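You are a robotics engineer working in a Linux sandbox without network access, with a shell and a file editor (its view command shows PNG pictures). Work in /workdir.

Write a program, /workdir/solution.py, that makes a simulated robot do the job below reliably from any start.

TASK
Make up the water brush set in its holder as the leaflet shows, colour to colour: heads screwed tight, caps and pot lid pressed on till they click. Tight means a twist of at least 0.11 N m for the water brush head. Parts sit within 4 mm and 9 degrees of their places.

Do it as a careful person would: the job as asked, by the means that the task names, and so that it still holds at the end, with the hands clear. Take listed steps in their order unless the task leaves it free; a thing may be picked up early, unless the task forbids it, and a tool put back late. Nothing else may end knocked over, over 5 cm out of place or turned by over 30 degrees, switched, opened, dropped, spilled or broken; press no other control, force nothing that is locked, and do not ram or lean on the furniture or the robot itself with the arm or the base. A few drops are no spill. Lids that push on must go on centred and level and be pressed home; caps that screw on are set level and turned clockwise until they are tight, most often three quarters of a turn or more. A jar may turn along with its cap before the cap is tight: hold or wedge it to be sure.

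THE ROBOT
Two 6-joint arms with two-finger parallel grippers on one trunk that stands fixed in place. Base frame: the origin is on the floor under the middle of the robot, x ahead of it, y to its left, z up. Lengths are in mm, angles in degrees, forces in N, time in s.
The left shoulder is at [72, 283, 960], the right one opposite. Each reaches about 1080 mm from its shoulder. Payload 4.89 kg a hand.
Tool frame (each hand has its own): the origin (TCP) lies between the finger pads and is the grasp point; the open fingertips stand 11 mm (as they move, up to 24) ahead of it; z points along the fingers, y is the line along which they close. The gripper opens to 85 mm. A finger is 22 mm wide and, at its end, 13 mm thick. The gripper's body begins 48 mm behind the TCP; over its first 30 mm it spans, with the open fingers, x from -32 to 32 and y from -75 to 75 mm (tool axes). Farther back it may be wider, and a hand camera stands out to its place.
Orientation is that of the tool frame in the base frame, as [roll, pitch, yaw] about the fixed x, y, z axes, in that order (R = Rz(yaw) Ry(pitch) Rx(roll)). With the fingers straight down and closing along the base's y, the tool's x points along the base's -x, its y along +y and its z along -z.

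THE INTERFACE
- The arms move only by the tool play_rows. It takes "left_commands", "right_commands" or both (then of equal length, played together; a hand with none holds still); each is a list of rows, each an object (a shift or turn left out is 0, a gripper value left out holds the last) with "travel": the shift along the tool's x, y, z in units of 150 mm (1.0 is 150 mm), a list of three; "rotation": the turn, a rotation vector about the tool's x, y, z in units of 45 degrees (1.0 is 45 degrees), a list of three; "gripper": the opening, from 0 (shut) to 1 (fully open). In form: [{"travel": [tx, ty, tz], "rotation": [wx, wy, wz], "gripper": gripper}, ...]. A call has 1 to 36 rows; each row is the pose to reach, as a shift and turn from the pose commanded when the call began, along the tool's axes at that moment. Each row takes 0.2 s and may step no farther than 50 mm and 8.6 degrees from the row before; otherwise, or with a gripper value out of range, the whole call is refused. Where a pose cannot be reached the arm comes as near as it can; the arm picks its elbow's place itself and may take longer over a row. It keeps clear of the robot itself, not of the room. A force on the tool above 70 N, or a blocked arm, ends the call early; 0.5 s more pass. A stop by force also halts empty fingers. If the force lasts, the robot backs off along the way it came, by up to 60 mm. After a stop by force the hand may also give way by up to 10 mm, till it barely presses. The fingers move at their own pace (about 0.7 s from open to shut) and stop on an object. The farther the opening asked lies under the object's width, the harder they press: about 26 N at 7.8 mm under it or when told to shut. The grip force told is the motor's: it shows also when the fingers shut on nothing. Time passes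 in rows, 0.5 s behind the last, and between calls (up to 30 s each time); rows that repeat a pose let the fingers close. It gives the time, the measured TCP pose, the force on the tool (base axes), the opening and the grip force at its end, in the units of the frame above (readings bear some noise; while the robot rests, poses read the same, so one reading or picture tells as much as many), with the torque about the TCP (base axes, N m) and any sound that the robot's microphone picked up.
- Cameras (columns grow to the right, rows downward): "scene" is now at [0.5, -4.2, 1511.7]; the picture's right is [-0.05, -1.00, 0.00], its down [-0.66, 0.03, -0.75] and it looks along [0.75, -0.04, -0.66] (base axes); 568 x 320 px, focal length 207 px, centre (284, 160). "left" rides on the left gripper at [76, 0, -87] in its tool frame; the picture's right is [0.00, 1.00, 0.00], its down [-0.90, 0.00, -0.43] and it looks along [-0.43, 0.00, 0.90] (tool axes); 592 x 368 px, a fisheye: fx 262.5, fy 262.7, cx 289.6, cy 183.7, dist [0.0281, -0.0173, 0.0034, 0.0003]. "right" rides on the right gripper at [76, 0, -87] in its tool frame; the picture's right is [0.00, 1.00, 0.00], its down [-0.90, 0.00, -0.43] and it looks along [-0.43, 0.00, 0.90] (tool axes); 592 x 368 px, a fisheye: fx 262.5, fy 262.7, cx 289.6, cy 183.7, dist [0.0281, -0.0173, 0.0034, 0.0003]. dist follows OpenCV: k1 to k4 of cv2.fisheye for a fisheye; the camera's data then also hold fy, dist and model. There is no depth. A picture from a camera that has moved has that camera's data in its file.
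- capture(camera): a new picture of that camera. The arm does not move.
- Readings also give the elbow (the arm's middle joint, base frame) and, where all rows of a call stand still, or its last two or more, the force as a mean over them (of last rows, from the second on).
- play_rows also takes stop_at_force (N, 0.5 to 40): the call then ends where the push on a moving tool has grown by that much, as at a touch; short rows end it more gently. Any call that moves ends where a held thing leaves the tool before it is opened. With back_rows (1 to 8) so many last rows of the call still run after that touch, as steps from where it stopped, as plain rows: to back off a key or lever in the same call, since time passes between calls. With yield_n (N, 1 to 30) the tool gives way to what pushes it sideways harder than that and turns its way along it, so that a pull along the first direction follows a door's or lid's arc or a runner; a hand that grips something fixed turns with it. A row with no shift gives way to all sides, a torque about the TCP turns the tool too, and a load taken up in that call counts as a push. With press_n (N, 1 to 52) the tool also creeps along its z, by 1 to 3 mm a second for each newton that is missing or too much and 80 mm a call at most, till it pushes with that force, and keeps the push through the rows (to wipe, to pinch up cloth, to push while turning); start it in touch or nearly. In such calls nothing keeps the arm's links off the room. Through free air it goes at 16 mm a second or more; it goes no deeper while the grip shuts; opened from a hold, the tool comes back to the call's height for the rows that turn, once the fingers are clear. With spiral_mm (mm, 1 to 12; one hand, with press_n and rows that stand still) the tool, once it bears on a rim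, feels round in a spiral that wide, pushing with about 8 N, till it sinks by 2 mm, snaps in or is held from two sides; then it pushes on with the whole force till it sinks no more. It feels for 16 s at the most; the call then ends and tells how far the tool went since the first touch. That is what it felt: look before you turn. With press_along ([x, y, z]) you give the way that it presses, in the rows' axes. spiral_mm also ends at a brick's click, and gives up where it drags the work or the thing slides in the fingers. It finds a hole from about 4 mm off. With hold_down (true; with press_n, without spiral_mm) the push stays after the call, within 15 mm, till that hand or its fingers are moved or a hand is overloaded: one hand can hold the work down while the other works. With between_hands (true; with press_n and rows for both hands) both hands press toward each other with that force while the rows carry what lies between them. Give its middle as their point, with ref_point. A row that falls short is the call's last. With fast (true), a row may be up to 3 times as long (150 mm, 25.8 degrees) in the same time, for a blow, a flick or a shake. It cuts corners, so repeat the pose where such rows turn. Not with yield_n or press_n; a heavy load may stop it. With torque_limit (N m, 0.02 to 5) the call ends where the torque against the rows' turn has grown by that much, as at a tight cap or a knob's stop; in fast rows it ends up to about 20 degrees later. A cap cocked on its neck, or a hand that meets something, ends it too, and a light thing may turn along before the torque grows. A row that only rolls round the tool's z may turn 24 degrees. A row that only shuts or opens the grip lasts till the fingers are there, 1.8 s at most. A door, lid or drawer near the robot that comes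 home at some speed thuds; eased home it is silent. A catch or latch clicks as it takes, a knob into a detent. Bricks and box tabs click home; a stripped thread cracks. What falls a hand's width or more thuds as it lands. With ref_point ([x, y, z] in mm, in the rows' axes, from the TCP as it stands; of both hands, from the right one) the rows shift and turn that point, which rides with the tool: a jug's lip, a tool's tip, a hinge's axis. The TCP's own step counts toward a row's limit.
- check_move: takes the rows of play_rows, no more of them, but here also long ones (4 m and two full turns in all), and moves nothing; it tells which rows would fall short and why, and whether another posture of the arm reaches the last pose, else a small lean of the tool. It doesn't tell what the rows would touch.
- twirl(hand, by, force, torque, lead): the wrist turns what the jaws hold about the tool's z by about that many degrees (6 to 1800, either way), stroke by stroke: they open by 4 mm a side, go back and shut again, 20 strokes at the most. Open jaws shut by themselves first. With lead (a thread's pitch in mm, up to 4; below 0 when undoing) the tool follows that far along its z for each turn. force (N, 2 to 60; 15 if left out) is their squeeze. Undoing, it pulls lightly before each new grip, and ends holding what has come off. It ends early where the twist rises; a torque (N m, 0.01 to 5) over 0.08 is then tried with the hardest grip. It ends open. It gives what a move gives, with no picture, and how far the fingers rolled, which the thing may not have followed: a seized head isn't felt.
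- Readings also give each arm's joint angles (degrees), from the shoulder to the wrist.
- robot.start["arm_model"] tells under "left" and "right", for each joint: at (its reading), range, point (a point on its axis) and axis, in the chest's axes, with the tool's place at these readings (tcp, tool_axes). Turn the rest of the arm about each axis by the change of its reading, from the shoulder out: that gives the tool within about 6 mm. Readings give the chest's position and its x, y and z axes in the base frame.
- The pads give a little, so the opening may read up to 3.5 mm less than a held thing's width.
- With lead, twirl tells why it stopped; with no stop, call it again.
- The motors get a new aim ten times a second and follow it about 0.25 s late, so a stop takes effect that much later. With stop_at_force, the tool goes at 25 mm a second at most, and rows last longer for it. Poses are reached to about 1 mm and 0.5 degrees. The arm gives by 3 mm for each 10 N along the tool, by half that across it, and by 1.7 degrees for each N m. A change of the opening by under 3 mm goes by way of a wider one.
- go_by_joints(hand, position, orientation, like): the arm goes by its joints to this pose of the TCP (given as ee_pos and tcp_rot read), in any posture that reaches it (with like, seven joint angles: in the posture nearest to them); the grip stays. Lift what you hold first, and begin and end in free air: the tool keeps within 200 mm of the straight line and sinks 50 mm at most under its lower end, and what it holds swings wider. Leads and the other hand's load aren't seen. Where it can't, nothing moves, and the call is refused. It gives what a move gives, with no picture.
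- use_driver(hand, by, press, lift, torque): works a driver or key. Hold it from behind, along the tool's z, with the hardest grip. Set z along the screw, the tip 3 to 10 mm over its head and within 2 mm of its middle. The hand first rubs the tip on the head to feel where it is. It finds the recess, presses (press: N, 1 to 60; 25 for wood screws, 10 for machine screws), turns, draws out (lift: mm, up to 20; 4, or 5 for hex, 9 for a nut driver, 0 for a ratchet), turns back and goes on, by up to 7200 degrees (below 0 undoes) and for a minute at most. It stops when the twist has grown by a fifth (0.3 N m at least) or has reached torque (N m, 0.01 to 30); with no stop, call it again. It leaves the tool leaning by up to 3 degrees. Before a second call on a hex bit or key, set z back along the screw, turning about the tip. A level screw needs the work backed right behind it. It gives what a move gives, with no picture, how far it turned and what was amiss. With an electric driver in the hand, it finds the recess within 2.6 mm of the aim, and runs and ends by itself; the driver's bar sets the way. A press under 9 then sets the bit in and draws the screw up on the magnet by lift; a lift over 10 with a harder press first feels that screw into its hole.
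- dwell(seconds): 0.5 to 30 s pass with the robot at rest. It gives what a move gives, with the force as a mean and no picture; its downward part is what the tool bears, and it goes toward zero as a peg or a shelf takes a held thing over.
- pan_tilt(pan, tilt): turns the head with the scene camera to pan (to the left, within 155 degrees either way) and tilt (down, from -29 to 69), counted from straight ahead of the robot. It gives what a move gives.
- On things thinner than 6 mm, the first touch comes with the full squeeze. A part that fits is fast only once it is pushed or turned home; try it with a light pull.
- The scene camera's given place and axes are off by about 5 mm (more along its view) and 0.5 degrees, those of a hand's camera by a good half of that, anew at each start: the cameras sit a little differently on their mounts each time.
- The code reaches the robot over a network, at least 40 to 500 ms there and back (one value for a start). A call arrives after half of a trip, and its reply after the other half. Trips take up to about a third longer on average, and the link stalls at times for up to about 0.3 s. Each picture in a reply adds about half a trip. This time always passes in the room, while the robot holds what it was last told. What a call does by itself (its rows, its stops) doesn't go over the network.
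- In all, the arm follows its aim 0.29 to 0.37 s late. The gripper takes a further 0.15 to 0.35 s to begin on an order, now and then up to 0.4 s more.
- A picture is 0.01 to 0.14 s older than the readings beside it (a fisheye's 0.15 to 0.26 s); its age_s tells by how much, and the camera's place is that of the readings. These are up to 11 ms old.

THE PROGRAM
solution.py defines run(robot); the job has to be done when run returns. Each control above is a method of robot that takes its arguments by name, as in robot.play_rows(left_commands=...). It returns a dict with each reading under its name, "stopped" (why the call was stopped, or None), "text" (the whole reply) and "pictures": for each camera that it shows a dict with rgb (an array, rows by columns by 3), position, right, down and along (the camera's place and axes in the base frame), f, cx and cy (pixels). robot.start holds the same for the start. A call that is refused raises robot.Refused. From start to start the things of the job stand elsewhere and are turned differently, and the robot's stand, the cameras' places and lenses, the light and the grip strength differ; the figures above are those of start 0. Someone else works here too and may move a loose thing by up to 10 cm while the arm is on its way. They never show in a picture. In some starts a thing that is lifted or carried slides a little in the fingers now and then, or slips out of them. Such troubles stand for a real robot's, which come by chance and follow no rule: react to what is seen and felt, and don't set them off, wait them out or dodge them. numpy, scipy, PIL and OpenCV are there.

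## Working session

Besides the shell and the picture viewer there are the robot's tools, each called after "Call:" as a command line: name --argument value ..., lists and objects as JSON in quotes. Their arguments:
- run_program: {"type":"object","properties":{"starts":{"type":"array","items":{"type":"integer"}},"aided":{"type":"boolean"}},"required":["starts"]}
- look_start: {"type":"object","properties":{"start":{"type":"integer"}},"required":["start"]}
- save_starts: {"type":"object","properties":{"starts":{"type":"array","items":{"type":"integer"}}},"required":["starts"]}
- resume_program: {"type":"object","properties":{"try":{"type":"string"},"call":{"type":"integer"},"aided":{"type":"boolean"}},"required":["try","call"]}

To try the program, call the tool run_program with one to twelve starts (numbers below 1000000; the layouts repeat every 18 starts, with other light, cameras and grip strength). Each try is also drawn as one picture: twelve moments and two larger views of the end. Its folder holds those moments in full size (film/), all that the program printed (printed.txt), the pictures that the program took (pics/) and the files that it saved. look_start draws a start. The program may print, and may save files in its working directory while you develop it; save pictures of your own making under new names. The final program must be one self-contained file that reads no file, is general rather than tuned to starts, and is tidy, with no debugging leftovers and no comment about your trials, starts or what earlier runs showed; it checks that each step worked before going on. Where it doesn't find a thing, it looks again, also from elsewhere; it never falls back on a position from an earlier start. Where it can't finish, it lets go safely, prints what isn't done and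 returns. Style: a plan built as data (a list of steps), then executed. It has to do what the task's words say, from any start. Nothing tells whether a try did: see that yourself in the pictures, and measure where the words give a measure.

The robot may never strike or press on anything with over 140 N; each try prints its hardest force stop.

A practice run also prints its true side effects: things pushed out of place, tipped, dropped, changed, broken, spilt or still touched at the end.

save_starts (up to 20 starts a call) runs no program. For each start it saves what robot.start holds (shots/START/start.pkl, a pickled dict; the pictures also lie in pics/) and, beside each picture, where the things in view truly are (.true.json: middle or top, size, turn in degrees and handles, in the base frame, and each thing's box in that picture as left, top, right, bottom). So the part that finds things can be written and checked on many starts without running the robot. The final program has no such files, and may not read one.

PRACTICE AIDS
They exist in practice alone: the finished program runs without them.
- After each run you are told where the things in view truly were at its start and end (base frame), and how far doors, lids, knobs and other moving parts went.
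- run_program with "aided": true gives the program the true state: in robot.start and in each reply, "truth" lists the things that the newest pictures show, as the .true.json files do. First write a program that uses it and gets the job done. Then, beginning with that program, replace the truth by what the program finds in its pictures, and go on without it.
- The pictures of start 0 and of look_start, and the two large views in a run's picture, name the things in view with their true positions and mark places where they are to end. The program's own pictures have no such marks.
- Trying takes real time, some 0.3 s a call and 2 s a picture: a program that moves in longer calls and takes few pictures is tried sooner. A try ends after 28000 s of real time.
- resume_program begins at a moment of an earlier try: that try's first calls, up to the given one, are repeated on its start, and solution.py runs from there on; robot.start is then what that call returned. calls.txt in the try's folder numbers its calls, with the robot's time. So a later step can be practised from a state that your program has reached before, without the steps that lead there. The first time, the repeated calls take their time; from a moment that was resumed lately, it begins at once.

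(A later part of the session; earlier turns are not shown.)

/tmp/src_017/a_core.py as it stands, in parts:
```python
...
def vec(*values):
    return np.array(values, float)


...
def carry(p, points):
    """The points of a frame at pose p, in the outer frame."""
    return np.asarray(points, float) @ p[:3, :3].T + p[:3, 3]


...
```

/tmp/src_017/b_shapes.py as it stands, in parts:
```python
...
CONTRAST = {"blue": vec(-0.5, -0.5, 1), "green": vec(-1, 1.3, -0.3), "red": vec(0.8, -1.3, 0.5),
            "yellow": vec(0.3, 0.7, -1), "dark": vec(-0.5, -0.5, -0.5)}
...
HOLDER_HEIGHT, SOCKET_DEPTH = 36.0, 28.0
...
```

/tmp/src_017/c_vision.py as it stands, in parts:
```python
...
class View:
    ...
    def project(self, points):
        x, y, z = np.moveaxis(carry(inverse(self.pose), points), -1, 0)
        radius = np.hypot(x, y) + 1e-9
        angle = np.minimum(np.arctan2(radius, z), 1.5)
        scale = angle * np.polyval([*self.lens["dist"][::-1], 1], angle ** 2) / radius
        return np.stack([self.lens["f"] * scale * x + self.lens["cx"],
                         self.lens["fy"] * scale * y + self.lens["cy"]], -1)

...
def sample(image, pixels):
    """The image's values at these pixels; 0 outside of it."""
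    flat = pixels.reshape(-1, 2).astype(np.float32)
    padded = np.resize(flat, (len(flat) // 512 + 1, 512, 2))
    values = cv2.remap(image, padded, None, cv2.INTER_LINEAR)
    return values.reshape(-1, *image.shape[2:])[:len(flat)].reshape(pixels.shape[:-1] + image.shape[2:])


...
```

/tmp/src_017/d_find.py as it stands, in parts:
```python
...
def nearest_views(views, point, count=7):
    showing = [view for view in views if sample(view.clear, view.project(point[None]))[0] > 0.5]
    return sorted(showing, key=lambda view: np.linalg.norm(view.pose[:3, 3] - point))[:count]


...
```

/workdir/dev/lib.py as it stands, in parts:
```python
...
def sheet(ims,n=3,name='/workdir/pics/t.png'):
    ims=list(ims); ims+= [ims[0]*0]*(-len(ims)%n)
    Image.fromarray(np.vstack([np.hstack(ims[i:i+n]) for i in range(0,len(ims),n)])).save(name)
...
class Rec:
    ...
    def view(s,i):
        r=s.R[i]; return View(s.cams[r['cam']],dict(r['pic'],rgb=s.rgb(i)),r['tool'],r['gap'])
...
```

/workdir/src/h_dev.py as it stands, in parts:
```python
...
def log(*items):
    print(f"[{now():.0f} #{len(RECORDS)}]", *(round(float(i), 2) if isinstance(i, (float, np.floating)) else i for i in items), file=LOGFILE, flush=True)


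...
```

Call:
run_program --starts '[36,37,38,39,40,41,42,43,44,45,46,48]' --aided false

```text
start 36: the program ran to its end; ended at 1373 s after 661 calls; force stops 0; side effects: none; picture: runs/019_start36/film.png
truly, at the start (base frame, mm): water brush barrel middle [785.0, 82.0, 746.0], turned -86.0 degrees; water brush barrel middle [764.0, 39.0, 746.0], turned -90.0 degrees; water brush barrel middle [744.0, 125.0, 746.0], turned -85.0 degrees; water pot middle [748.0, -245.0, 761.0], turned 0.0 degrees; water brush head middle [796.0, -96.0, 771.0], turned -117.0 degrees; water brush cap middle [703.0, 83.0, 760.0], turned -149.0 degrees; water brush head middle [761.0, -139.0, 763.0], turned -145.0 degrees; water brush cap middle [825.0, 137.0, 760.0], turned -136.0 degrees; water brush head middle [821.0, 189.0, 762.0], turned 118.0 degrees; water brush cap middle [837.0, 36.0, 760.0], turned 121.0 degrees; water pot lid middle [846.0, -197.0, 746.0], turned -129.0 degrees; peg board middle [762.0, -65.0, 747.0], turned -90.0 degrees; thin brush middle [812.0, 233.0, 755.0], turned -90.0 degrees; thick brush middle [812.0, 260.0, 757.0], turned -90.0 degrees; thick brush middle [812.0, 289.0, 757.0], turned -90.0 degrees; notched board middle [797.0, 305.0, 748.0], turned -90.0 degrees
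truly, at the end (base frame, mm): water brush barrel middle [891.0, 25.0, 791.0], turned -95.0 degrees; water brush barrel middle [891.0, -20.0, 791.0], turned -94.0 degrees; water brush barrel middle [891.0, -65.0, 791.0], turned -94.0 degrees; water pot middle [890.0, -130.0, 783.0], turned 21.0 degrees; water brush head middle [891.0, 25.0, 850.0], turned 178.0 degrees; water brush cap middle [891.0, 25.0, 863.0], turned -168.0 degrees; water brush head middle [891.0, -20.0, 850.0], turned -48.0 degrees; water brush cap middle [891.0, -20.0, 863.0], turned -135.0 degrees; water brush head middle [891.0, -65.0, 849.0], turned 122.0 degrees; water brush cap middle [891.0, -65.0, 863.0], turned 142.0 degrees; water pot lid middle [890.0, -130.0, 802.0], turned -104.0 degrees; brass knob middle [722.0, 485.0, 750.0], turned -90.0 degrees; thick brush middle [812.0, 376.0, 757.0], turned -90.0 degrees; thin brush middle [812.0, 349.0, 755.0], turned -90.0 degrees; thin brush middle [812.0, 320.0, 755.0], turned -90.0 degrees; notched board middle [797.0, 305.0, 748.0], turned -90.0 degrees
Setback: the yellow lid is no longer where it was.
The water brush set is made up.

start 37: the program ran to its end; ended at 1604 s after 670 calls; force stops 0; side effects: none; picture: runs/019_start37/film.png
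truly, at the start (base frame, mm): water brush barrel middle [853.0, 96.0, 746.0], turned -81.0 degrees; water brush barrel middle [810.0, 46.0, 746.0], turned -85.0 degrees; water brush barrel middle [922.0, 151.0, 746.0], turned -100.0 degrees; water pot middle [795.0, -223.0, 761.0], turned -89.0 degrees; water brush head middle [742.0, -234.0, 763.0], turned 127.0 degrees; water brush cap middle [735.0, -44.0, 760.0], turned -152.0 degrees; water brush head middle [874.0, 8.0, 763.0], turned -23.0 degrees; water brush cap middle [835.0, -153.0, 760.0], turned -105.0 degrees; water brush head middle [729.0, -111.0, 762.0], turned -110.0 degrees; water brush cap middle [749.0, -163.0, 760.0], turned -9.0 degrees; water pot lid middle [899.0, -229.0, 746.0], turned 4.0 degrees; thin brush middle [862.0, 233.0, 755.0], turned -90.0 degrees; thick brush middle [862.0, 260.0, 757.0], turned -90.0 degrees; thick brush middle [862.0, 289.0, 757.0], turned -90.0 degrees; notched board middle [847.0, 305.0, 748.0], turned -90.0 degrees; thin brush middle [862.0, 320.0, 755.0], turned -90.0 degrees
truly, at the end (base frame, mm): water brush barrel middle [941.0, 25.0, 791.0], turned -93.0 degrees; water brush barrel middle [941.0, -20.0, 791.0], turned -93.0 degrees; water brush barrel middle [941.0, -65.0, 791.0], turned -93.0 degrees; water pot middle [939.0, -129.0, 783.0], turned -73.0 degrees; water brush head middle [941.0, 25.0, 850.0], turned -175.0 degrees; water brush cap middle [941.0, 25.0, 863.0], turned -161.0 degrees; water brush head middle [941.0, -20.0, 850.0], turned -16.0 degrees; water brush cap middle [941.0, -20.0, 863.0], turned -106.0 degrees; water brush head middle [941.0, -65.0, 849.0], turned -83.0 degrees; water brush cap middle [941.0, -65.0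, 863.0], turned 12.0 degrees; water pot lid middle [939.0, -129.0, 802.0], turned 5.0 degrees; brass knob middle [772.0, 485.0, 750.0], turned -90.0 degrees; thick brush middle [862.0, 376.0, 757.0], turned -90.0 degrees; thin brush middle [862.0, 349.0, 755.0], turned -90.0 degrees; thin brush middle [862.0, 320.0, 755.0], turned -90.0 degrees; notched board middle [847.0, 305.0, 748.0], turned -90.0 degrees
The water brush set is made up.

start 38: the program ran to its end; ended at 1210 s after 552 calls; force stops 0; side effects: none; picture: runs/019_start38/film.png
truly, at the start (base frame, mm): water brush barrel middle [732.0, 91.0, 746.0], turned -95.0 degrees; water brush barrel middle [802.0, 25.0, 746.0], turned -94.0 degrees; water brush barrel middle [780.0, 181.0, 746.0], turned -101.0 degrees; water pot middle [721.0, -207.0, 761.0], turned 83.0 degrees; water brush head middle [771.0, -210.0, 763.0], turned -75.0 degrees; water brush cap middle [776.0, 137.0, 760.0], turned 22.0 degrees; water brush head middle [861.0, 143.0, 763.0], turned -120.0 degrees; water brush cap middle [849.0, -250.0, 760.0], turned 147.0 degrees; water brush head middle [701.0, -155.0, 762.0], turned 121.0 degrees; water brush cap middle [813.0, 58.0, 760.0], turned 131.0 degrees; water pot lid middle [829.0, -184.0, 746.0], turned -103.0 degrees; thin brush middle [812.0, 233.0, 755.0], turned -90.0 degrees; thick brush middle [812.0, 260.0, 757.0], turned -90.0 degrees; thick brush middle [812.0, 289.0, 757.0], turned -90.0 degrees; notched board middle [797.0, 305.0, 748.0], turned -90.0 degrees; thin brush middle [812.0, 320.0, 755.0], turned -90.0 degrees
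truly, at the end (base frame, mm): water brush barrel middle [891.0, 25.0, 791.0], turned -94.0 degrees; water brush barrel middle [891.0, -20.0, 791.0], turned -94.0 degrees; water brush barrel middle [891.0, -65.0, 791.0], turned -94.0 degrees; water pot middle [889.0, -130.0, 783.0], turned 103.0 degrees; water brush head middle [891.0, 25.0, 850.0], turned 92.0 degrees; water brush cap middle [891.0, 25.0, 863.0], turned 2.0 degrees; water brush head middle [891.0, -20.0, 850.0], turned -115.0 degrees; water brush cap middle [891.0, -20.0, 863.0], turned 149.0 degrees; water brush head middle [891.0, -65.0, 849.0], turned -173.0 degrees; water brush cap middle [891.0, -65.0, 863.0], turned 150.0 degrees; water pot lid middle [889.0, -130.0, 802.0], turned -85.0 degrees; brass knob middle [722.0, 485.0, 750.0], turned -90.0 degrees; thick brush middle [812.0, 376.0, 757.0], turned -90.0 degrees; thin brush middle [812.0, 349.0, 755.0], turned -90.0 degrees; thin brush middle [812.0, 320.0, 755.0], turned -90.0 degrees; notched board middle [797.0, 305.0, 748.0], turned -90.0 degrees
The water brush set is made up.

start 39: the program ran to its end; ended at 1227 s after 551 calls; force stops 0; side effects: none; picture: runs/019_start39/film.png
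truly, at the start (base frame, mm): water brush barrel middle [741.0, 101.0, 746.0], turned -92.0 degrees; water brush barrel middle [689.0, 44.0, 746.0], turned -71.0 degrees; water brush barrel middle [770.0, 160.0, 746.0], turned -114.0 degrees; water pot middle [650.0, -193.0, 761.0], turned 25.0 degrees; water brush head middle [833.0, -219.0, 763.0], turned 135.0 degrees; water brush cap middle [735.0, -196.0, 760.0], turned -99.0 degrees; water brush head middle [782.0, -121.0, 763.0], turned -91.0 degrees; water brush cap middle [884.0, -229.0, 760.0], turned -178.0 degrees; water brush head middle [693.0, 140.0, 762.0], turned 167.0 degrees; water brush cap middle [766.0, 59.0, 760.0], turned -143.0 degrees; water pot lid middle [754.0, -227.0, 746.0], turned -75.0 degrees; thick brush middle [762.0, 260.0, 757.0], turned -90.0 degrees; thick brush middle [762.0, 289.0, 757.0], turned -90.0 degrees; thin brush middle [762.0, 233.0, 755.0], turned -90.0 degrees; notched board middle [747.0, 305.0, 748.0], turned -90.0 degrees; thin brush middle [762.0, 320.0, 755.0], turned -90.0 degrees
truly, at the end (base frame, mm): water brush barrel middle [841.0, 25.0, 791.0], turned -94.0 degrees; water brush barrel middle [841.0, -20.0, 791.0], turned -95.0 degrees; water brush barrel middle [841.0, -65.0, 791.0], turned -92.0 degrees; water pot middle [840.0, -130.0, 783.0], turned 45.0 degrees; water brush head middle [841.0, 25.0, 850.0], turned 50.0 degrees; water brush cap middle [841.0, 25.0, 863.0], turned -108.0 degrees; water brush head middle [841.0, -20.0, 850.0], turned -87.0 degrees; water brush cap middle [841.0, -20.0, 863.0], turned 122.0 degrees; water brush head middle [841.0, -65.0, 849.0], turned -169.0 degrees; water brush cap middle [841.0, -65.0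, 863.0], turned -123.0 degrees; water pot lid middle [840.0, -130.0, 802.0], turned -57.0 degrees; brass knob middle [672.0, 485.0, 750.0], turned -90.0 degrees; thick brush middle [762.0, 376.0, 757.0], turned -90.0 degrees; thin brush middle [762.0, 349.0, 755.0], turned -90.0 degrees; thin brush middle [762.0, 320.0, 755.0], turned -90.0 degrees; notched board middle [747.0, 305.0, 748.0], turned -90.0 degrees
The water brush set is made up.

start 40: the program ran to its end; ended at 2759 s after 1167 calls; force stops 0; side effects: none; picture: runs/019_start40/film.png
truly, at the start (base frame, mm): water brush barrel middle [852.0, 185.0, 746.0], turned -85.0 degrees; water brush barrel middle [834.0, 87.0, 746.0], turned -59.0 degrees; water brush barrel middle [742.0, 178.0, 746.0], turned -70.0 degrees; water pot middle [712.0, -219.0, 761.0], turned -158.0 degrees; water brush head middle [715.0, 65.0, 763.0], turned 173.0 degrees; water brush cap middle [843.0, -90.0, 760.0], turned -147.0 degrees; water brush head middle [778.0, -196.0, 763.0], turned 80.0 degrees; water brush cap middle [782.0, -257.0, 760.0], turned -177.0 degrees; water brush head middle [755.0, 68.0, 762.0], turned -88.0 degrees; water brush cap middle [703.0, -166.0, 760.0], turned -97.0 degrees; water pot lid middle [845.0, -200.0, 746.0], turned 54.0 degrees; peg board middle [762.0, -65.0, 747.0], turned -90.0 degrees; thick brush middle [812.0, 260.0, 757.0], turned -90.0 degrees; thick brush middle [812.0, 289.0, 757.0], turned -90.0 degrees; thin brush middle [812.0, 233.0, 755.0], turned -90.0 degrees; notched board middle [797.0, 305.0, 748.0], turned -90.0 degrees
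truly, at the end (base frame, mm): water brush barrel middle [891.0, 25.0, 791.0], turned -94.0 degrees; water brush barrel middle [891.0, -20.0, 791.0], turned -93.0 degrees; water brush barrel middle [891.0, -65.0, 791.0], turned -93.0 degrees; water pot middle [760.0, -237.0, 762.0], turned 173.0 degrees; water brush head middle [891.0, 25.0, 850.0], turned 130.0 degrees; water brush cap middle [891.0, 25.0, 863.0], turned -167.0 degrees; water brush head middle [891.0, -20.0, 850.0], turned 85.0 degrees; water brush cap middle [891.0, -20.0, 863.0], turned -178.0 degrees; water brush head middle [891.0, -65.0, 849.0], turned -170.0 degrees; water brush cap middle [891.0, -65.0, 863.0], turned -59.0 degrees; water pot lid middle [845.0, -200.0, 746.0], turned 54.0 degrees; brass knob middle [722.0, 485.0, 750.0], turned -90.0 degrees; thick brush middle [812.0, 376.0, 757.0], turned -90.0 degrees; thin brush middle [812.0, 349.0, 755.0], turned -90.0 degrees; thin brush middle [812.0, 320.0, 755.0], turned -90.0 degrees; notched board middle [797.0, 305.0, 748.0], turned -90.0 degrees
Setback: the right arm stopped in row 10 (right hand): the held thing left the tool; the commanded pose is now the measured one.
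Setback: the white pot is nowhere to be seen.
Setback: the white pot is nowhere to be seen.
Setback: the white pot is nowhere to be seen.
Setback: the white pot is nowhere to be seen.
Setback: the white pot is nowhere to be seen.
Setback: the white pot is nowhere to be seen.
Setback: the white pot is nowhere to be seen.
Not done: white pot, yellow lid.

start 41: the program ran to its end; ended at 1168 s after 543 calls; force stops 0; side effects: none; picture: runs/019_start41/film.png
truly, at the start (base frame, mm): water brush barrel middle [687.0, 50.0, 746.0], turned -94.0 degrees; water brush barrel middle [750.0, -12.0, 746.0], turned -91.0 degrees; water brush barrel middle [808.0, 112.0, 746.0], turned -89.0 degrees; water pot middle [682.0, -264.0, 761.0], turned 162.0 degrees; water brush head middle [765.0, -57.0, 763.0], turned -29.0 degrees; water brush cap middle [663.0, -24.0, 760.0], turned 10.0 degrees; water brush head middle [787.0, -302.0, 763.0], turned -13.0 degrees; water brush cap middle [642.0, -203.0, 760.0], turned 98.0 degrees; water brush head middle [738.0, 99.0, 762.0], turned 86.0 degrees; water brush cap middle [693.0, 109.0, 760.0], turned 54.0 degrees; water pot lid middle [840.0, -289.0, 746.0], turned 90.0 degrees; thin brush middle [762.0, 183.0, 755.0], turned -90.0 degrees; thick brush middle [762.0, 210.0, 757.0], turned -90.0 degrees; thick brush middle [762.0, 239.0, 757.0], turned -90.0 degrees; notched board middle [747.0, 255.0, 748.0], turned -90.0 degrees; thin brush middle [762.0, 270.0, 755.0], turned -90.0 degrees
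truly, at the end (base frame, mm): water brush barrel middle [841.0, -25.0, 791.0], turned -94.0 degrees; water brush barrel middle [841.0, -70.0, 791.0], turned -94.0 degrees; water brush barrel middle [841.0, -115.0, 791.0], turned -95.0 degrees; water pot middle [839.0, -179.0, 783.0], turned 178.0 degrees; water brush head middle [841.0, -25.0, 850.0], turned -83.0 degrees; water brush cap middle [841.0, -25.0, 863.0], turned -8.0 degrees; water brush head middle [841.0, -70.0, 850.0], turned -10.0 degrees; water brush cap middle [841.0, -70.0, 863.0], turned 97.0 degrees; water brush head middle [841.0, -115.0, 849.0], turned -9.0 degrees; water brush cap middle [841.0, -115.0, 863.0], turned 72.0 degrees; water pot lid middle [839.0, -179.0, 802.0], turned 81.0 degrees; brass knob middle [672.0, 435.0, 750.0], turned -90.0 degrees; spacer sleeve middle [732.0, 545.0, 760.0], turned -90.0 degrees; thick brush middle [762.0, 326.0, 757.0], turned -90.0 degrees; thin brush middle [762.0, 299.0, 755.0], turned -90.0 degrees; thin brush middle [762.0, 270.0, 755.0], turned -90.0 degrees
The water brush set is made up.

start 42: the program ran to its end; ended at 1299 s after 563 calls; force stops 0; side effects: none; picture: runs/019_start42/film.png
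truly, at the start (base frame, mm): water brush barrel middle [853.0, 179.0, 746.0], turned -87.0 degrees; water brush barrel middle [760.0, 41.0, 746.0], turned -94.0 degrees; water brush barrel middle [866.0, 119.0, 746.0], turned -84.0 degrees; water pot middle [697.0, -183.0, 761.0], turned 90.0 degrees; water brush head middle [731.0, 120.0, 763.0], turned 131.0 degrees; water brush cap middle [785.0, 135.0, 760.0], turned -64.0 degrees; water brush head middle [766.0, -82.0, 771.0], turned -22.0 degrees; water brush cap middle [724.0, -260.0, 760.0], turned -111.0 degrees; water brush head middle [809.0, 27.0, 762.0], turned -36.0 degrees; water brush cap middle [774.0, 96.0, 760.0], turned 71.0 degrees; water pot lid middle [808.0, -208.0, 746.0], turned -124.0 degrees; thick brush middle [812.0, 289.0, 757.0], turned -90.0 degrees; thin brush middle [812.0, 320.0, 755.0], turned -90.0 degrees; thick brush middle [812.0, 260.0, 757.0], turned -90.0 degrees; thin brush middle [812.0, 349.0, 755.0], turned -90.0 degrees; notched board middle [797.0, 305.0, 748.0], turned -90.0 degrees
truly, at the end (base frame, mm): water brush barrel middle [891.0, 25.0, 791.0], turned -95.0 degrees; water brush barrel middle [891.0, -20.0, 791.0], turned -95.0 degrees; water brush barrel middle [891.0, -65.0, 791.0], turned -94.0 degrees; water pot middle [890.0, -130.0, 783.0], turned 108.0 degrees; water brush head middle [891.0, 25.0, 850.0], turned 86.0 degrees; water brush cap middle [891.0, 25.0, 863.0], turned -42.0 degrees; water brush head middle [891.0, -20.0, 850.0], turned -79.0 degrees; water brush cap middle [891.0, -20.0, 863.0], turned -110.0 degrees; water brush head middle [891.0, -65.0, 849.0], turned -81.0 degrees; water brush cap middle [891.0, -65.0, 863.0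], turned 92.0 degrees; water pot lid middle [890.0, -130.0, 802.0], turned -105.0 degrees; brass knob middle [722.0, 485.0, 750.0], turned -90.0 degrees; thick brush middle [812.0, 376.0, 757.0], turned -90.0 degrees; thin brush middle [812.0, 349.0, 755.0], turned -90.0 degrees; thin brush middle [812.0, 320.0, 755.0], turned -90.0 degrees; notched board middle [797.0, 305.0, 748.0], turned -90.0 degrees
The water brush set is made up.

start 43: the program ran to its end; ended at 1604 s after 649 calls; force stops 0; side effects: none; picture: runs/019_start43/film.png
truly, at the start (base frame, mm): water brush barrel middle [801.0, 145.0, 746.0], turned -80.0 degrees; water brush barrel middle [737.0, 81.0, 746.0], turned -83.0 degrees; water brush barrel middle [768.0, 200.0, 746.0], turned -92.0 degrees; water pot middle [692.0, -155.0, 761.0], turned 161.0 degrees; water brush head middle [691.0, -20.0, 763.0], turned -1.0 degrees; water brush cap middle [845.0, -103.0, 760.0], turned -156.0 degrees; water brush head middle [763.0, -209.0, 763.0], turned -9.0 degrees; water brush cap middle [764.0, -162.0, 760.0], turned 150.0 degrees; water brush head middle [808.0, -122.0, 762.0], turned 122.0 degrees; water brush cap middle [905.0, 206.0, 760.0], turned 161.0 degrees; water pot lid middle [828.0, -205.0, 746.0], turned -14.0 degrees; thin brush middle [812.0, 283.0, 755.0], turned -90.0 degrees; thick brush middle [812.0, 310.0, 757.0], turned -90.0 degrees; thick brush middle [812.0, 339.0, 757.0], turned -90.0 degrees; peg board middle [762.0, -15.0, 747.0], turned -90.0 degrees; notched board middle [797.0, 355.0, 748.0], turned -90.0 degrees
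truly, at the end (base frame, mm): water brush barrel middle [891.0, 75.0, 791.0], turned -95.0 degrees; water brush barrel middle [891.0, 30.0, 791.0], turned -94.0 degrees; water brush barrel middle [891.0, -15.0, 791.0], turned -95.0 degrees; water pot middle [889.0, -79.0, 783.0], turned 180.0 degrees; water brush head middle [891.0, 75.0, 850.0], turned 74.0 degrees; water brush cap middle [891.0, 75.0, 863.0], turned -174.0 degrees; water brush head middle [891.0, 30.0, 850.0], turned -35.0 degrees; water brush cap middle [891.0, 30.0, 863.0], turned -138.0 degrees; water brush head middle [891.0, -15.0, 849.0], turned 156.0 degrees; water brush cap middle [891.0, -15.0, 863.0], turned -178.0 degrees; water pot lid middle [889.0, -79.0, 802.0], turned 5.0 degrees; brass knob middle [722.0, 535.0, 750.0], turned -90.0 degrees; thick brush middle [812.0, 426.0, 757.0], turned -90.0 degrees; thin brush middle [812.0, 399.0, 755.0], turned -90.0 degrees; thin brush middle [812.0, 370.0, 755.0], turned -90.0 degrees; notched board middle [797.0, 355.0, 748.0], turned -90.0 degrees
Setback: the red barrel has slid in the fingers.
The water brush set is made up.

start 44: the program ran to its end; ended at 1252 s after 589 calls; force stops 0; side effects: none; picture: runs/019_start44/film.png
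truly, at the start (base frame, mm): water brush barrel middle [772.0, 142.0, 746.0], turned -94.0 degrees; water brush barrel middle [760.0, 95.0, 746.0], turned -98.0 degrees; water brush barrel middle [820.0, 187.0, 746.0], turned -87.0 degrees; water pot middle [732.0, -176.0, 761.0], turned 100.0 degrees; water brush head middle [720.0, -108.0, 763.0], turned 72.0 degrees; water brush cap middle [879.0, -209.0, 760.0], turned 82.0 degrees; water brush head middle [742.0, 211.0, 763.0], turned -99.0 degrees; water brush cap middle [849.0, 130.0, 760.0], turned -155.0 degrees; water brush head middle [691.0, 52.0, 762.0], turned -5.0 degrees; water brush cap middle [729.0, -15.0, 768.0], turned -66.0 degrees; water pot lid middle [825.0, -233.0, 746.0], turned 147.0 degrees; peg board middle [762.0, -3.0, 747.0], turned -84.0 degrees; thin brush middle [812.0, 283.0, 755.0], turned -90.0 degrees; thick brush middle [812.0, 310.0, 757.0], turned -90.0 degrees; thick brush middle [812.0, 339.0, 757.0], turned -90.0 degrees; notched board middle [797.0, 355.0, 748.0], turned -90.0 degrees
truly, at the end (base frame, mm): water brush barrel middle [891.0, 75.0, 791.0], turned -95.0 degrees; water brush barrel middle [891.0, 30.0, 791.0], turned -94.0 degrees; water brush barrel middle [891.0, -15.0, 791.0], turned -93.0 degrees; water pot middle [888.0, -79.0, 783.0], turned 122.0 degrees; water brush head middle [891.0, 75.0, 850.0], turned 158.0 degrees; water brush cap middle [891.0, 75.0, 863.0], turned 63.0 degrees; water brush head middle [891.0, 30.0, 850.0], turned -94.0 degrees; water brush cap middle [891.0, 30.0, 863.0], turned 179.0 degrees; water brush head middle [891.0, -15.0, 849.0], turned 22.0 degrees; water brush cap middle [891.0, -15.0, 863.0], turned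 -46.0 degrees; water pot lid middle [888.0, -79.0, 802.0], turned 165.0 degrees; brass knob middle [722.0, 535.0, 750.0], turned -90.0 degrees; thick brush middle [812.0, 426.0, 757.0], turned -90.0 degrees; thin brush middle [812.0, 399.0, 755.0], turned -90.0 degrees; thin brush middle [812.0, 370.0, 755.0], turned -90.0 degrees; notched board middle [797.0, 355.0, 748.0], turned -90.0 degrees
The water brush set is made up.

start 45: the program ran to its end; ended at 1438 s after 607 calls; force stops 0; side effects: none; picture: runs/019_start45/film.png
truly, at the start (base frame, mm): water brush barrel middle [733.0, 78.0, 746.0], turned -91.0 degrees; water brush barrel middle [732.0, 34.0, 746.0], turned -88.0 degrees; water brush barrel middle [863.0, 107.0, 746.0], turned -96.0 degrees; water pot middle [718.0, -198.0, 761.0], turned 104.0 degrees; water brush head middle [857.0, -275.0, 763.0], turned -177.0 degrees; water brush cap middle [733.0, 110.0, 748.0], turned -148.0 degrees; water brush head middle [741.0, 168.0, 763.0], turned 59.0 degrees; water brush cap middle [780.0, -210.0, 760.0], turned -125.0 degrees; water brush head middle [831.0, -145.0, 762.0], turned -102.0 degrees; water brush cap middle [694.0, -21.0, 748.0], turned 88.0 degrees; water pot lid middle [834.0, -208.0, 746.0], turned -70.0 degrees; thin brush middle [812.0, 233.0, 755.0], turned -90.0 degrees; thick brush middle [812.0, 260.0, 757.0], turned -90.0 degrees; thick brush middle [812.0, 289.0, 757.0], turned -90.0 degrees; notched board middle [797.0, 305.0, 748.0], turned -90.0 degrees; thin brush middle [812.0, 320.0, 755.0], turned -90.0 degrees
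truly, at the end (base frame, mm): water brush barrel middle [891.0, 25.0, 791.0], turned -94.0 degrees; water brush barrel middle [891.0, -20.0, 791.0], turned -94.0 degrees; water brush barrel middle [891.0, -65.0, 791.0], turned -95.0 degrees; water pot middle [889.0, -129.0, 783.0], turned 122.0 degrees; water brush head middle [891.0, 25.0, 850.0], turned 149.0 degrees; water brush cap middle [891.0, 25.0, 863.0], turned 14.0 degrees; water brush head middle [891.0, -20.0, 850.0], turned 65.0 degrees; water brush cap middle [891.0, -20.0, 863.0], turned -123.0 degrees; water brush head middle [891.0, -65.0, 849.0], turned -76.0 degrees; water brush cap middle [891.0, -65.0, 863.0], turned -52.0 degrees; water pot lid middle [889.0, -129.0, 802.0], turned -62.0 degrees; brass knob middle [722.0, 485.0, 750.0], turned -90.0 degrees; thick brush middle [812.0, 376.0, 757.0], turned -90.0 degrees; thin brush middle [812.0, 349.0, 755.0], turned -90.0 degrees; thin brush middle [812.0, 320.0, 755.0], turned -90.0 degrees; notched board middle [797.0, 305.0, 748.0], turned -90.0 degrees
Setback: the blue barrel came down on something.
Setback: the white pot has slid in the fingers.
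The water brush set is made up.

start 46: the program ran to its end; ended at 1356 s after 597 calls; force stops 0; side effects: none; picture: runs/019_start46/film.png
truly, at the start (base frame, mm): water brush barrel middle [694.0, 191.0, 746.0], turned -98.0 degrees; water brush barrel middle [687.0, 141.0, 746.0], turned -89.0 degrees; water brush barrel middle [773.0, 260.0, 746.0], turned -99.0 degrees; water pot middle [641.0, -155.0, 761.0], turned -22.0 degrees; water brush head middle [642.0, 62.0, 763.0], turned 70.0 degrees; water brush cap middle [768.0, 218.0, 760.0], turned 29.0 degrees; water brush head middle [751.0, -57.0, 763.0], turned 24.0 degrees; water brush cap middle [652.0, -91.0, 760.0], turned -19.0 degrees; water brush head middle [828.0, 215.0, 762.0], turned 80.0 degrees; water brush cap middle [705.0, -127.0, 760.0], turned -29.0 degrees; water pot lid middle [834.0, -149.0, 746.0], turned -151.0 degrees; thick brush middle [762.0, 360.0, 757.0], turned -90.0 degrees; thin brush middle [762.0, 333.0, 755.0], turned -90.0 degrees; thick brush middle [762.0, 389.0, 757.0], turned -90.0 degrees; notched board middle [747.0, 405.0, 748.0], turned -90.0 degrees; thin brush middle [762.0, 420.0, 755.0], turned -90.0 degrees
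truly, at the end (base frame, mm): water brush barrel middle [841.0, 125.0, 791.0], turned -94.0 degrees; water brush barrel middle [841.0, 80.0, 791.0], turned -95.0 degrees; water brush barrel middle [841.0, 35.0, 791.0], turned -94.0 degrees; water pot middle [839.0, -29.0, 783.0], turned -7.0 degrees; water brush head middle [841.0, 125.0, 850.0], turned 25.0 degrees; water brush cap middle [841.0, 125.0, 863.0], turned 8.0 degrees; water brush head middle [841.0, 80.0, 850.0], turned 68.0 degrees; water brush cap middle [841.0, 80.0, 863.0], turned 61.0 degrees; water brush head middle [841.0, 35.0, 849.0], turned 115.0 degrees; water brush cap middle [841.0, 35.0, 863.0], turned -8.0 degrees; water pot lid middle [839.0, -29.0, 802.0], turned -133.0 degrees; thick brush middle [762.0, 389.0, 757.0], turned -90.0 degrees; thin brush middle [762.0, 420.0, 755.0], turned -90.0 degrees; thin brush middle [762.0, 449.0, 755.0], turned -90.0 degrees; notched board middle [747.0, 405.0, 748.0], turned -90.0 degrees; thick brush middle [762.0, 476.0, 757.0], turned -90.0 degrees
Setback: the left arm stopped in row 1 (left hand): the held thing left the tool; the commanded pose is now the measured one.
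The water brush set is made up.

start 48: the program ran to its end; ended at 2779 s after 1068 calls; force stops 0; side effects: none; picture: runs/019_start48/film.png
truly, at the start (base frame, mm): water brush barrel middle [710.0, 144.0, 746.0], turned -87.0 degrees; water brush barrel middle [737.0, 87.0, 746.0], turned -90.0 degrees; water brush barrel middle [703.0, 211.0, 746.0], turned -114.0 degrees; water pot middle [705.0, -122.0, 761.0], turned -179.0 degrees; water brush head middle [673.0, 85.0, 747.0], turned 9.0 degrees; water brush cap middle [669.0, -13.0, 768.0], turned 101.0 degrees; water brush head middle [801.0, 162.0, 763.0], turned -123.0 degrees; water brush cap middle [678.0, 171.0, 760.0], turned -92.0 degrees; water brush head middle [769.0, 208.0, 762.0], turned 174.0 degrees; water brush cap middle [835.0, -176.0, 760.0], turned 15.0 degrees; water pot lid middle [734.0, -201.0, 746.0], turned 24.0 degrees; thick brush middle [762.0, 339.0, 757.0], turned -90.0 degrees; thin brush middle [762.0, 370.0, 755.0], turned -90.0 degrees; thin brush middle [762.0, 399.0, 755.0], turned -90.0 degrees; thick brush middle [762.0, 310.0, 757.0], turned -90.0 degrees; thick brush middle [762.0, 426.0, 757.0], turned -90.0 degrees
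truly, at the end (base frame, mm): water brush barrel middle [841.0, 75.0, 791.0], turned -93.0 degrees; water brush barrel middle [841.0, 30.0, 791.0], turned -93.0 degrees; water brush barrel middle [841.0, -15.0, 791.0], turned -93.0 degrees; water pot middle [799.0, -159.0, 761.0], turned -14.0 degrees; water brush head middle [841.0, 75.0, 850.0], turned 47.0 degrees; water brush cap middle [841.0, 75.0, 863.0], turned 82.0 degrees; water brush head middle [841.0, 30.0, 850.0], turned -96.0 degrees; water brush cap middle [841.0, 30.0, 863.0], turned -91.0 degrees; water brush head middle [841.0, -15.0, 849.0], turned -140.0 degrees; water brush cap middle [841.0, -15.0, 863.0], turned 37.0 degrees; water pot lid middle [734.0, -201.0, 746.0], turned 24.0 degrees; brass knob middle [672.0, 535.0, 750.0], turned -90.0 degrees; thick brush middle [762.0, 426.0, 757.0], turned -90.0 degrees; thin brush middle [762.0, 399.0, 755.0], turned -90.0 degrees; thin brush middle [762.0, 370.0, 755.0], turned -90.0 degrees; thick brush middle [762.0, 339.0, 757.0], turned -90.0 degrees
Setback: the right arm stopped in row 1 (right hand): the held thing left the tool; the commanded pose is now the measured one.
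Setback: the white pot is nowhere to be seen.
Setback: the white pot is nowhere to be seen.
Setback: the white pot is nowhere to be seen.
Setback: the white pot is nowhere to be seen.
Setback: the white pot is nowhere to be seen.
Setback: the white pot is nowhere to be seen.
Setback: the white pot is nowhere to be seen.
Not done: white pot, yellow lid.
```

```bash
cd /workdir; for s in 40 48 46 45; do echo == $s; grep -n -B4 -A1 -m2 -E "SETBACK" runs/019_start$s/log.txt | cut -c1-200; done; grep -h -E "found white pot" runs/019_start4[08]/log.txt | cut -c1-100 | head -8
```

```text
== 40
208-[1139 #45] DONE red cap
209-[1139 #45] fetch white pot 9.0 right 0
210-[1143 #46] hover white pot right match 0.92 moved [-0.1  0.3 -0. ] before  after 
211-[1151 #46] gripped white pot right 43.3 37.8
212:[1156 #46] SETBACK the right arm stopped in row 10 (right hand): the held thing left the tool; the commanded pose is now the measured one 
213-[1216 #57]    on_seat green cap 0 [0.5 0.3 0.1] [-0.1  0.1] 0.8
--
263-[1350 #79] review green cap [0.2 0.5 0.1] True True
264-[1350 #79] review blue cap [-0.5  0.4  0.3] True True
265-[1350 #79] review red cap [ 0.4 -0.   0.4] True True
266-[1350 #79] review white pot [inf inf inf] False False
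267:[1350 #79] SETBACK the white pot is nowhere to be seen 
268-[1418 #90]    on_seat green cap 0 [0.4 0.2 0.1] [0.1 0.1] 0.78
== 48
183-[1107 #46] DONE red cap
184-[1107 #46] fetch white pot 9.0 right 0
185-[1111 #47] hover white pot right match 0.9 moved [ 0. -0. -0.] before  after 
186-[1120 #47] gripped white pot right 42.6 38.3
187:[1123 #47] SETBACK the right arm stopped in row 1 (right hand): the held thing left the tool; the commanded pose is now the measured one 
188-[1185 #58]    on_seat green cap 0 [ 0.4 -0.1  0.1] [-0.  -0.3] 0.77
--
238-[1323 #80] review green cap [ 0.5  0.  -0.2] True True
239-[1323 #80] review blue cap [ 0.6 -0.  -0.1] True True
240-[1323 #80] review red cap [ 0.6 -0.5 -0.2] True True
241-[1323 #80] review white pot [inf inf inf] False False
242:[1323 #80] SETBACK the white pot is nowhere to be seen 
243-[1392 #91]    on_seat green cap 0 [ 0.2 -0.2  0. ] [ 0. -0.] 0.78
== 46
48-[258 #21] put down red barrel height 0.88
49-[262 #21] fetch red barrel 9.0 left 75
50-[266 #22] hover red barrel left match 0.95 moved [-1.5 -0.1 -0. ] before  after 
51-[273 #22] gripped red barrel left 16.7 40.8
52:[276 #22] SETBACK the left arm stopped in row 1 (left hand): the held thing left the tool; the commanded pose is now the measured one 
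53-[346 #33]    on_seat green barrel 0 [-0.4  0.3 -0.9] [ 0.3 -0.2] 0.75
== 45
29-[157 #16] shift blue barrel left skew 0 margin 9.0 9.0 from [728.8  77.7 746.1] to [743.2  57.6 746.1] 0
30-[170 #17] hover blue barrel left match 0.86 moved [ 0.4 -0.  -0. ] before  after 
31-[177 #17] gripped blue barrel left 17.3 37.5
32-[190 #17] put down blue barrel height 8.77
33:[193 #17] SETBACK the blue barrel came down on something 
34-[260 #28]    on_seat green barrel 0 [ 0.3  0.5 -1.5] [ 0.4 -0. ] 0.76
--
197-[1197 #57] hover white pot right match 0.9 moved [-0.1 -0.1 -0. ] before  after 
198-[1205 #57] gripped white pot right 43.2 37.3
199-[1211 #57] above seat, margin 9.0 heading 20
200-[1211 #58] in hand 1  slide 4.43 match 0.92
201:[1211 #58] SETBACK the white pot has slid in the fingers 
202-[1222 #58] put down white pot height -2.7
[62 #12] found white pot [ 712.3 -219.2  761. ] 0.87 
[1216 #57] found white pot None 0.4 
[1283 #68] found white pot None 0.4 
[1350 #79] found white pot None 0.4 
[1418 #90] found white pot None 0.4 
[1484 #101] found white pot None 0.4 
[1550 #112] found white pot None 0.4 
[1617 #123] found white pot None 0.4 
```

View /workdir/runs/019_start40/film.png

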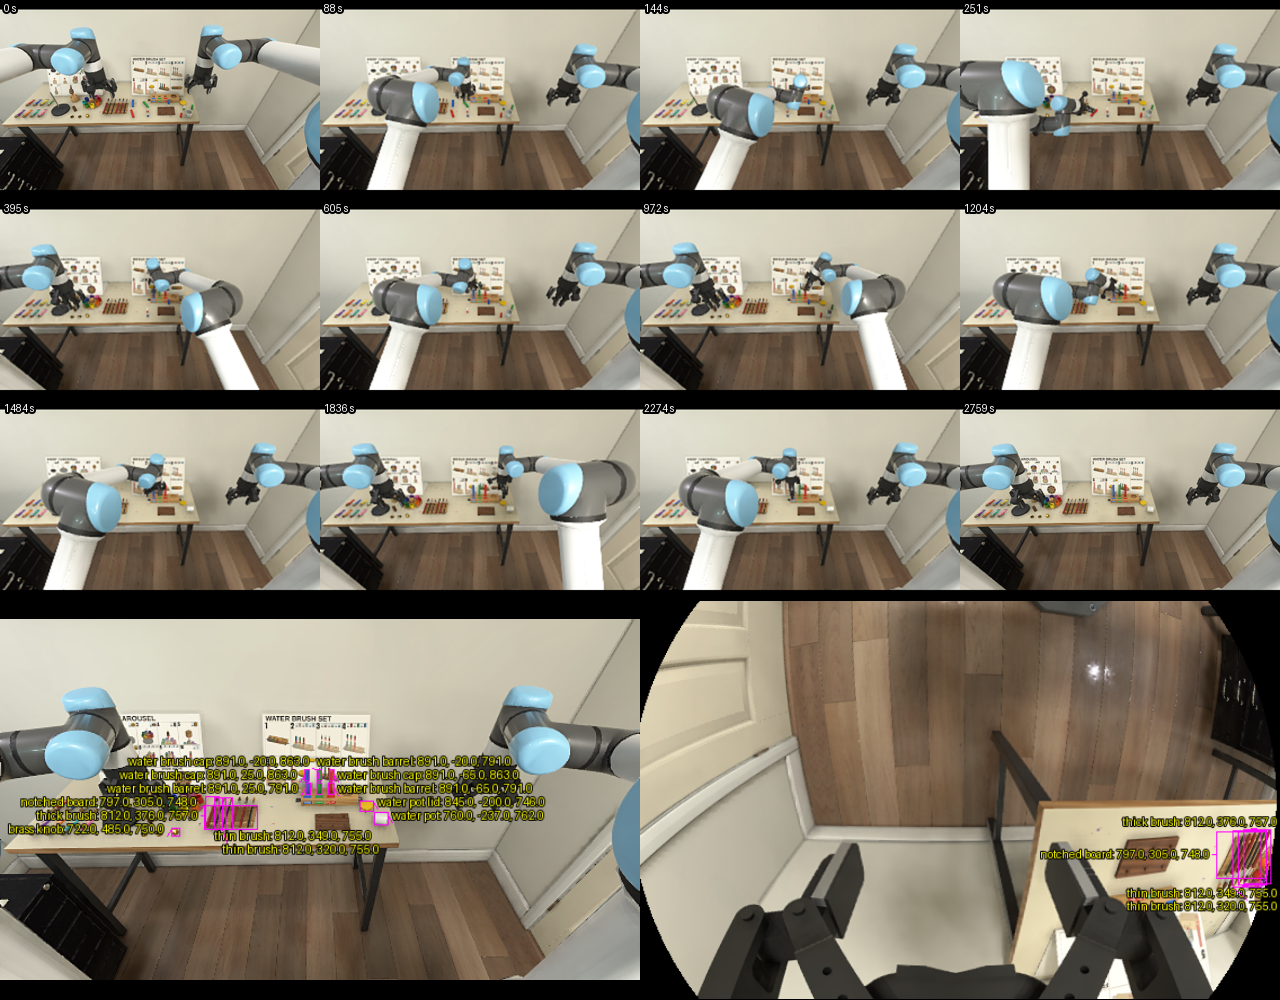

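```bash
cd /workdir; cat > /tmp/v.py <<'E'
exec(open('dev/lib.py').read())
ims=[]
for run,first,c in (('019_start40',46,(760,-237,762)),('019_start48',47,(799,-159,761))):
    r=Rec(run); V=[r.view(i) for i in range(first,first+11)]
    for v in nearest_views(V,vec(*c),4):
        u=v.project(vec(*c)); M=np.float32([[2,0,-2*(u[0]-75)],[0,2,-2*(u[1]-75)]])
        ims.append(cv2.warpAffine(v.lens['rgb'],M,(300,300),flags=cv2.INTER_CUBIC)[::-1,::-1])
sheet(ims,4)
E
python /tmp/v.py; sed -n 1,400p runs/019_start40/calls.txt | head -3; grep -n "left the tool" -B3 -A3 runs/019_start4[068]/calls.txt | cut -c1-330
```

```text
1 2.1 s play_rows
2 4.0 s play_rows
3 7.7 s play_rows
```

View /workdir/pics/t.png

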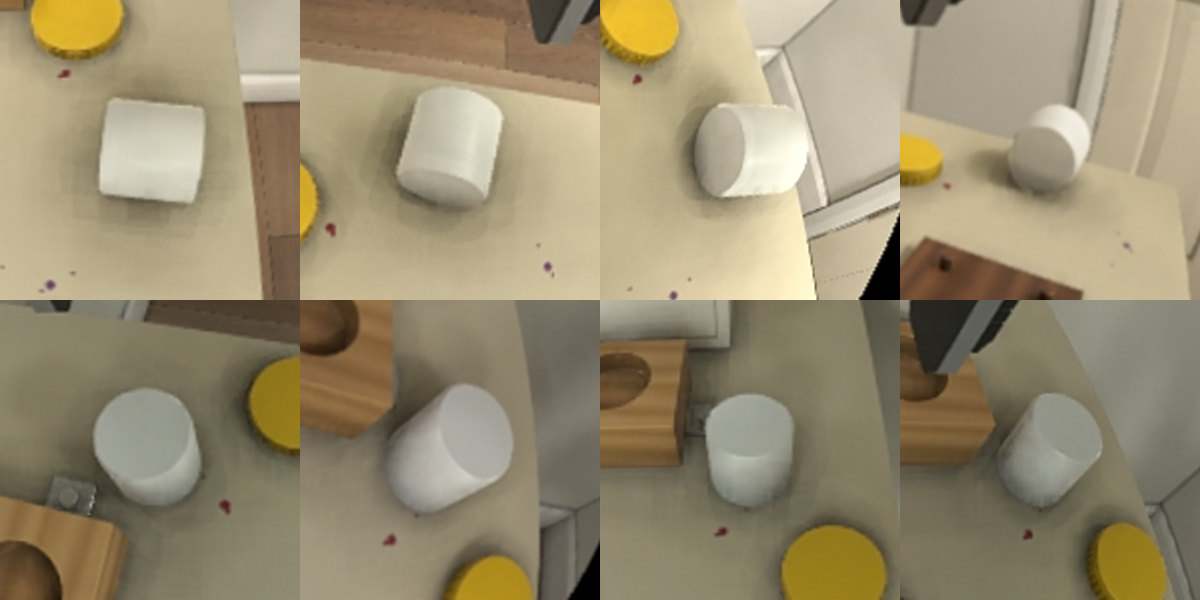

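```bash
cd /workdir; cat > /tmp/v.py <<'E'
exec(open('dev/lib.py').read())
ims=[]
for run,first,c in (('019_start40',46,(760,-237,762)),('019_start48',47,(799,-159,761)),('019_start37',1,(795,-223,761)),('019_start41',1,(682,-264,761)),('019_start44',1,(732,-176,761))):
    r=Rec(run); V=[r.view(i) for i in range(first,first+11)]
    apron=carry(r.holder.pose, [(x, y, -HOLDER_HEIGHT) for x in range(-180, -40, 5) for y in range(-220, 220, 5)])
    for v in nearest_views(V,vec(*c),3):
        pixels=v.project(apron); shown=sample(v.rgb,pixels)[sample(v.clear,pixels)>.5]
        ratio=np.log((v.rgb+12)/(np.median(shown,0)+12))
        w=ratio@CONTRAST['blue']
        u=v.project(vec(*c)); M=np.float32([[1.4,0,-1.4*(u[0]-75)],[0,1.4,-1.4*(u[1]-75)]])
        for im in (v.lens['rgb'],np.repeat(np.uint8(np.clip(64+w*640,0,255))[...,None],3,2)):
            ims.append(cv2.warpAffine(im,M,(210,210),flags=cv2.INTER_CUBIC)[::-1,::-1])
sheet(ims,6)
E
python /tmp/v.py; grep -h -E "DROPPING" runs/017_start{1,6}/log.txt; grep -h -E "found yellow lid" runs/017_start{1,6}/log.txt | cut -c1-150 | head -30
```

```text
[1227 #60] DROPPING white pot foot [ 804.7 -215.4  802.9]
[1435 #87] DROPPING yellow lid foot [ 919.2 -179.8  816.5]
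[1169 #69] DROPPING yellow lid foot [ 865.1 -153.7  815.4]
[68 #12] found yellow lid [ 898.9 -229.1  745.7] 0.81 <off [-0.1 -0.1 -0.3] tilt 0/0 z [740.0, 751.0]>
[1295 #71] found yellow lid [ 898.9 -229.1  745.7] 0.78 <off [-0.1 -0.1 -0.3] tilt 0/0 z [740.0, 751.0]>
[1378 #83] found yellow lid [ 899.  -229.1  745.7] 0.64 <off [-0.  -0.1 -0.3] tilt 0/0 z [740.0, 751.0]>
[1503 #98] found yellow lid [ 912.7 -207.9  745.7] 0.59 <off [ 0.7 -0.9 -1.3] tilt 0/176 z [740.0, 755.0]>
[1716 #111] found yellow lid [ 913.1 -207.   745.7] 0.56 <off [ 1.1 -1.  -1.3] tilt 0/176 z [740.0, 755.0]>
[1935 #124] found yellow lid [ 913.8 -206.5  745.7] 0.57 <off [ 0.8 -0.5 -1.3] tilt 0/176 z [740.0, 755.0]>
[2152 #137] found yellow lid [ 913.9 -206.1  745.7] 0.57 <off [ 0.9 -1.1 -1.3] tilt 0/176 z [740.0, 755.0]>
[2368 #149] found yellow lid [ 914.1 -206.6  745.7] 0.6 <off [ 1.1 -0.6 -1.3] tilt 0/176 z [740.0, 755.0]>
[2590 #161] found yellow lid [ 913.3 -205.8  745.7] 0.59 <off [ 1.3 -0.8 -1.3] tilt 0/176 z [740.0, 755.0]>
[2804 #173] found yellow lid [ 913.3 -205.8  745.7] 0.61 <off [ 1.3 -0.8 -1.3] tilt 0/176 z [740.0, 755.0]>
[3030 #185] found yellow lid [ 913.  -205.6  745.7] 0.59 <off [ 1.  -1.6 -1.3] tilt 0/176 z [740.0, 755.0]>
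[63 #12] found yellow lid [ 807.9 -207.9  745.2] 0.76 <off [-0.1  0.1 -0.8] tilt 0/0 z [740.0, 751.0]>
[1234 #80] found yellow lid [ 871.5 -145.7  798.2] 0.71 <off [-0.5  0.3  0.2] tilt 46/47 z [771.0, 826.0]>
[1336 #92] found yellow lid None 0.4 
[1404 #103] found yellow lid None 0.4 
[1469 #114] found yellow lid None 0.4 
[1537 #125] found yellow lid None 0.4 
[1604 #136] found yellow lid None 0.4 
[1670 #147] found yellow lid None 0.4 
[1738 #158] found yellow lid None 0.4 
[1806 #169] found yellow lid None 0.4 
[1872 #180] found yellow lid None 0.4 
[1940 #191] found yellow lid None 0.4 
[2007 #202] found yellow lid None 0.4 
[2074 #213] found yellow lid None 0.4 
[2141 #224] found yellow lid None 0.4 
[2209 #235] found yellow lid None 0.4 
[2274 #246] found yellow lid None 0.4 
[2341 #257] found yellow lid None 0.4 
[2409 #268] found yellow lid None 0.4 
```

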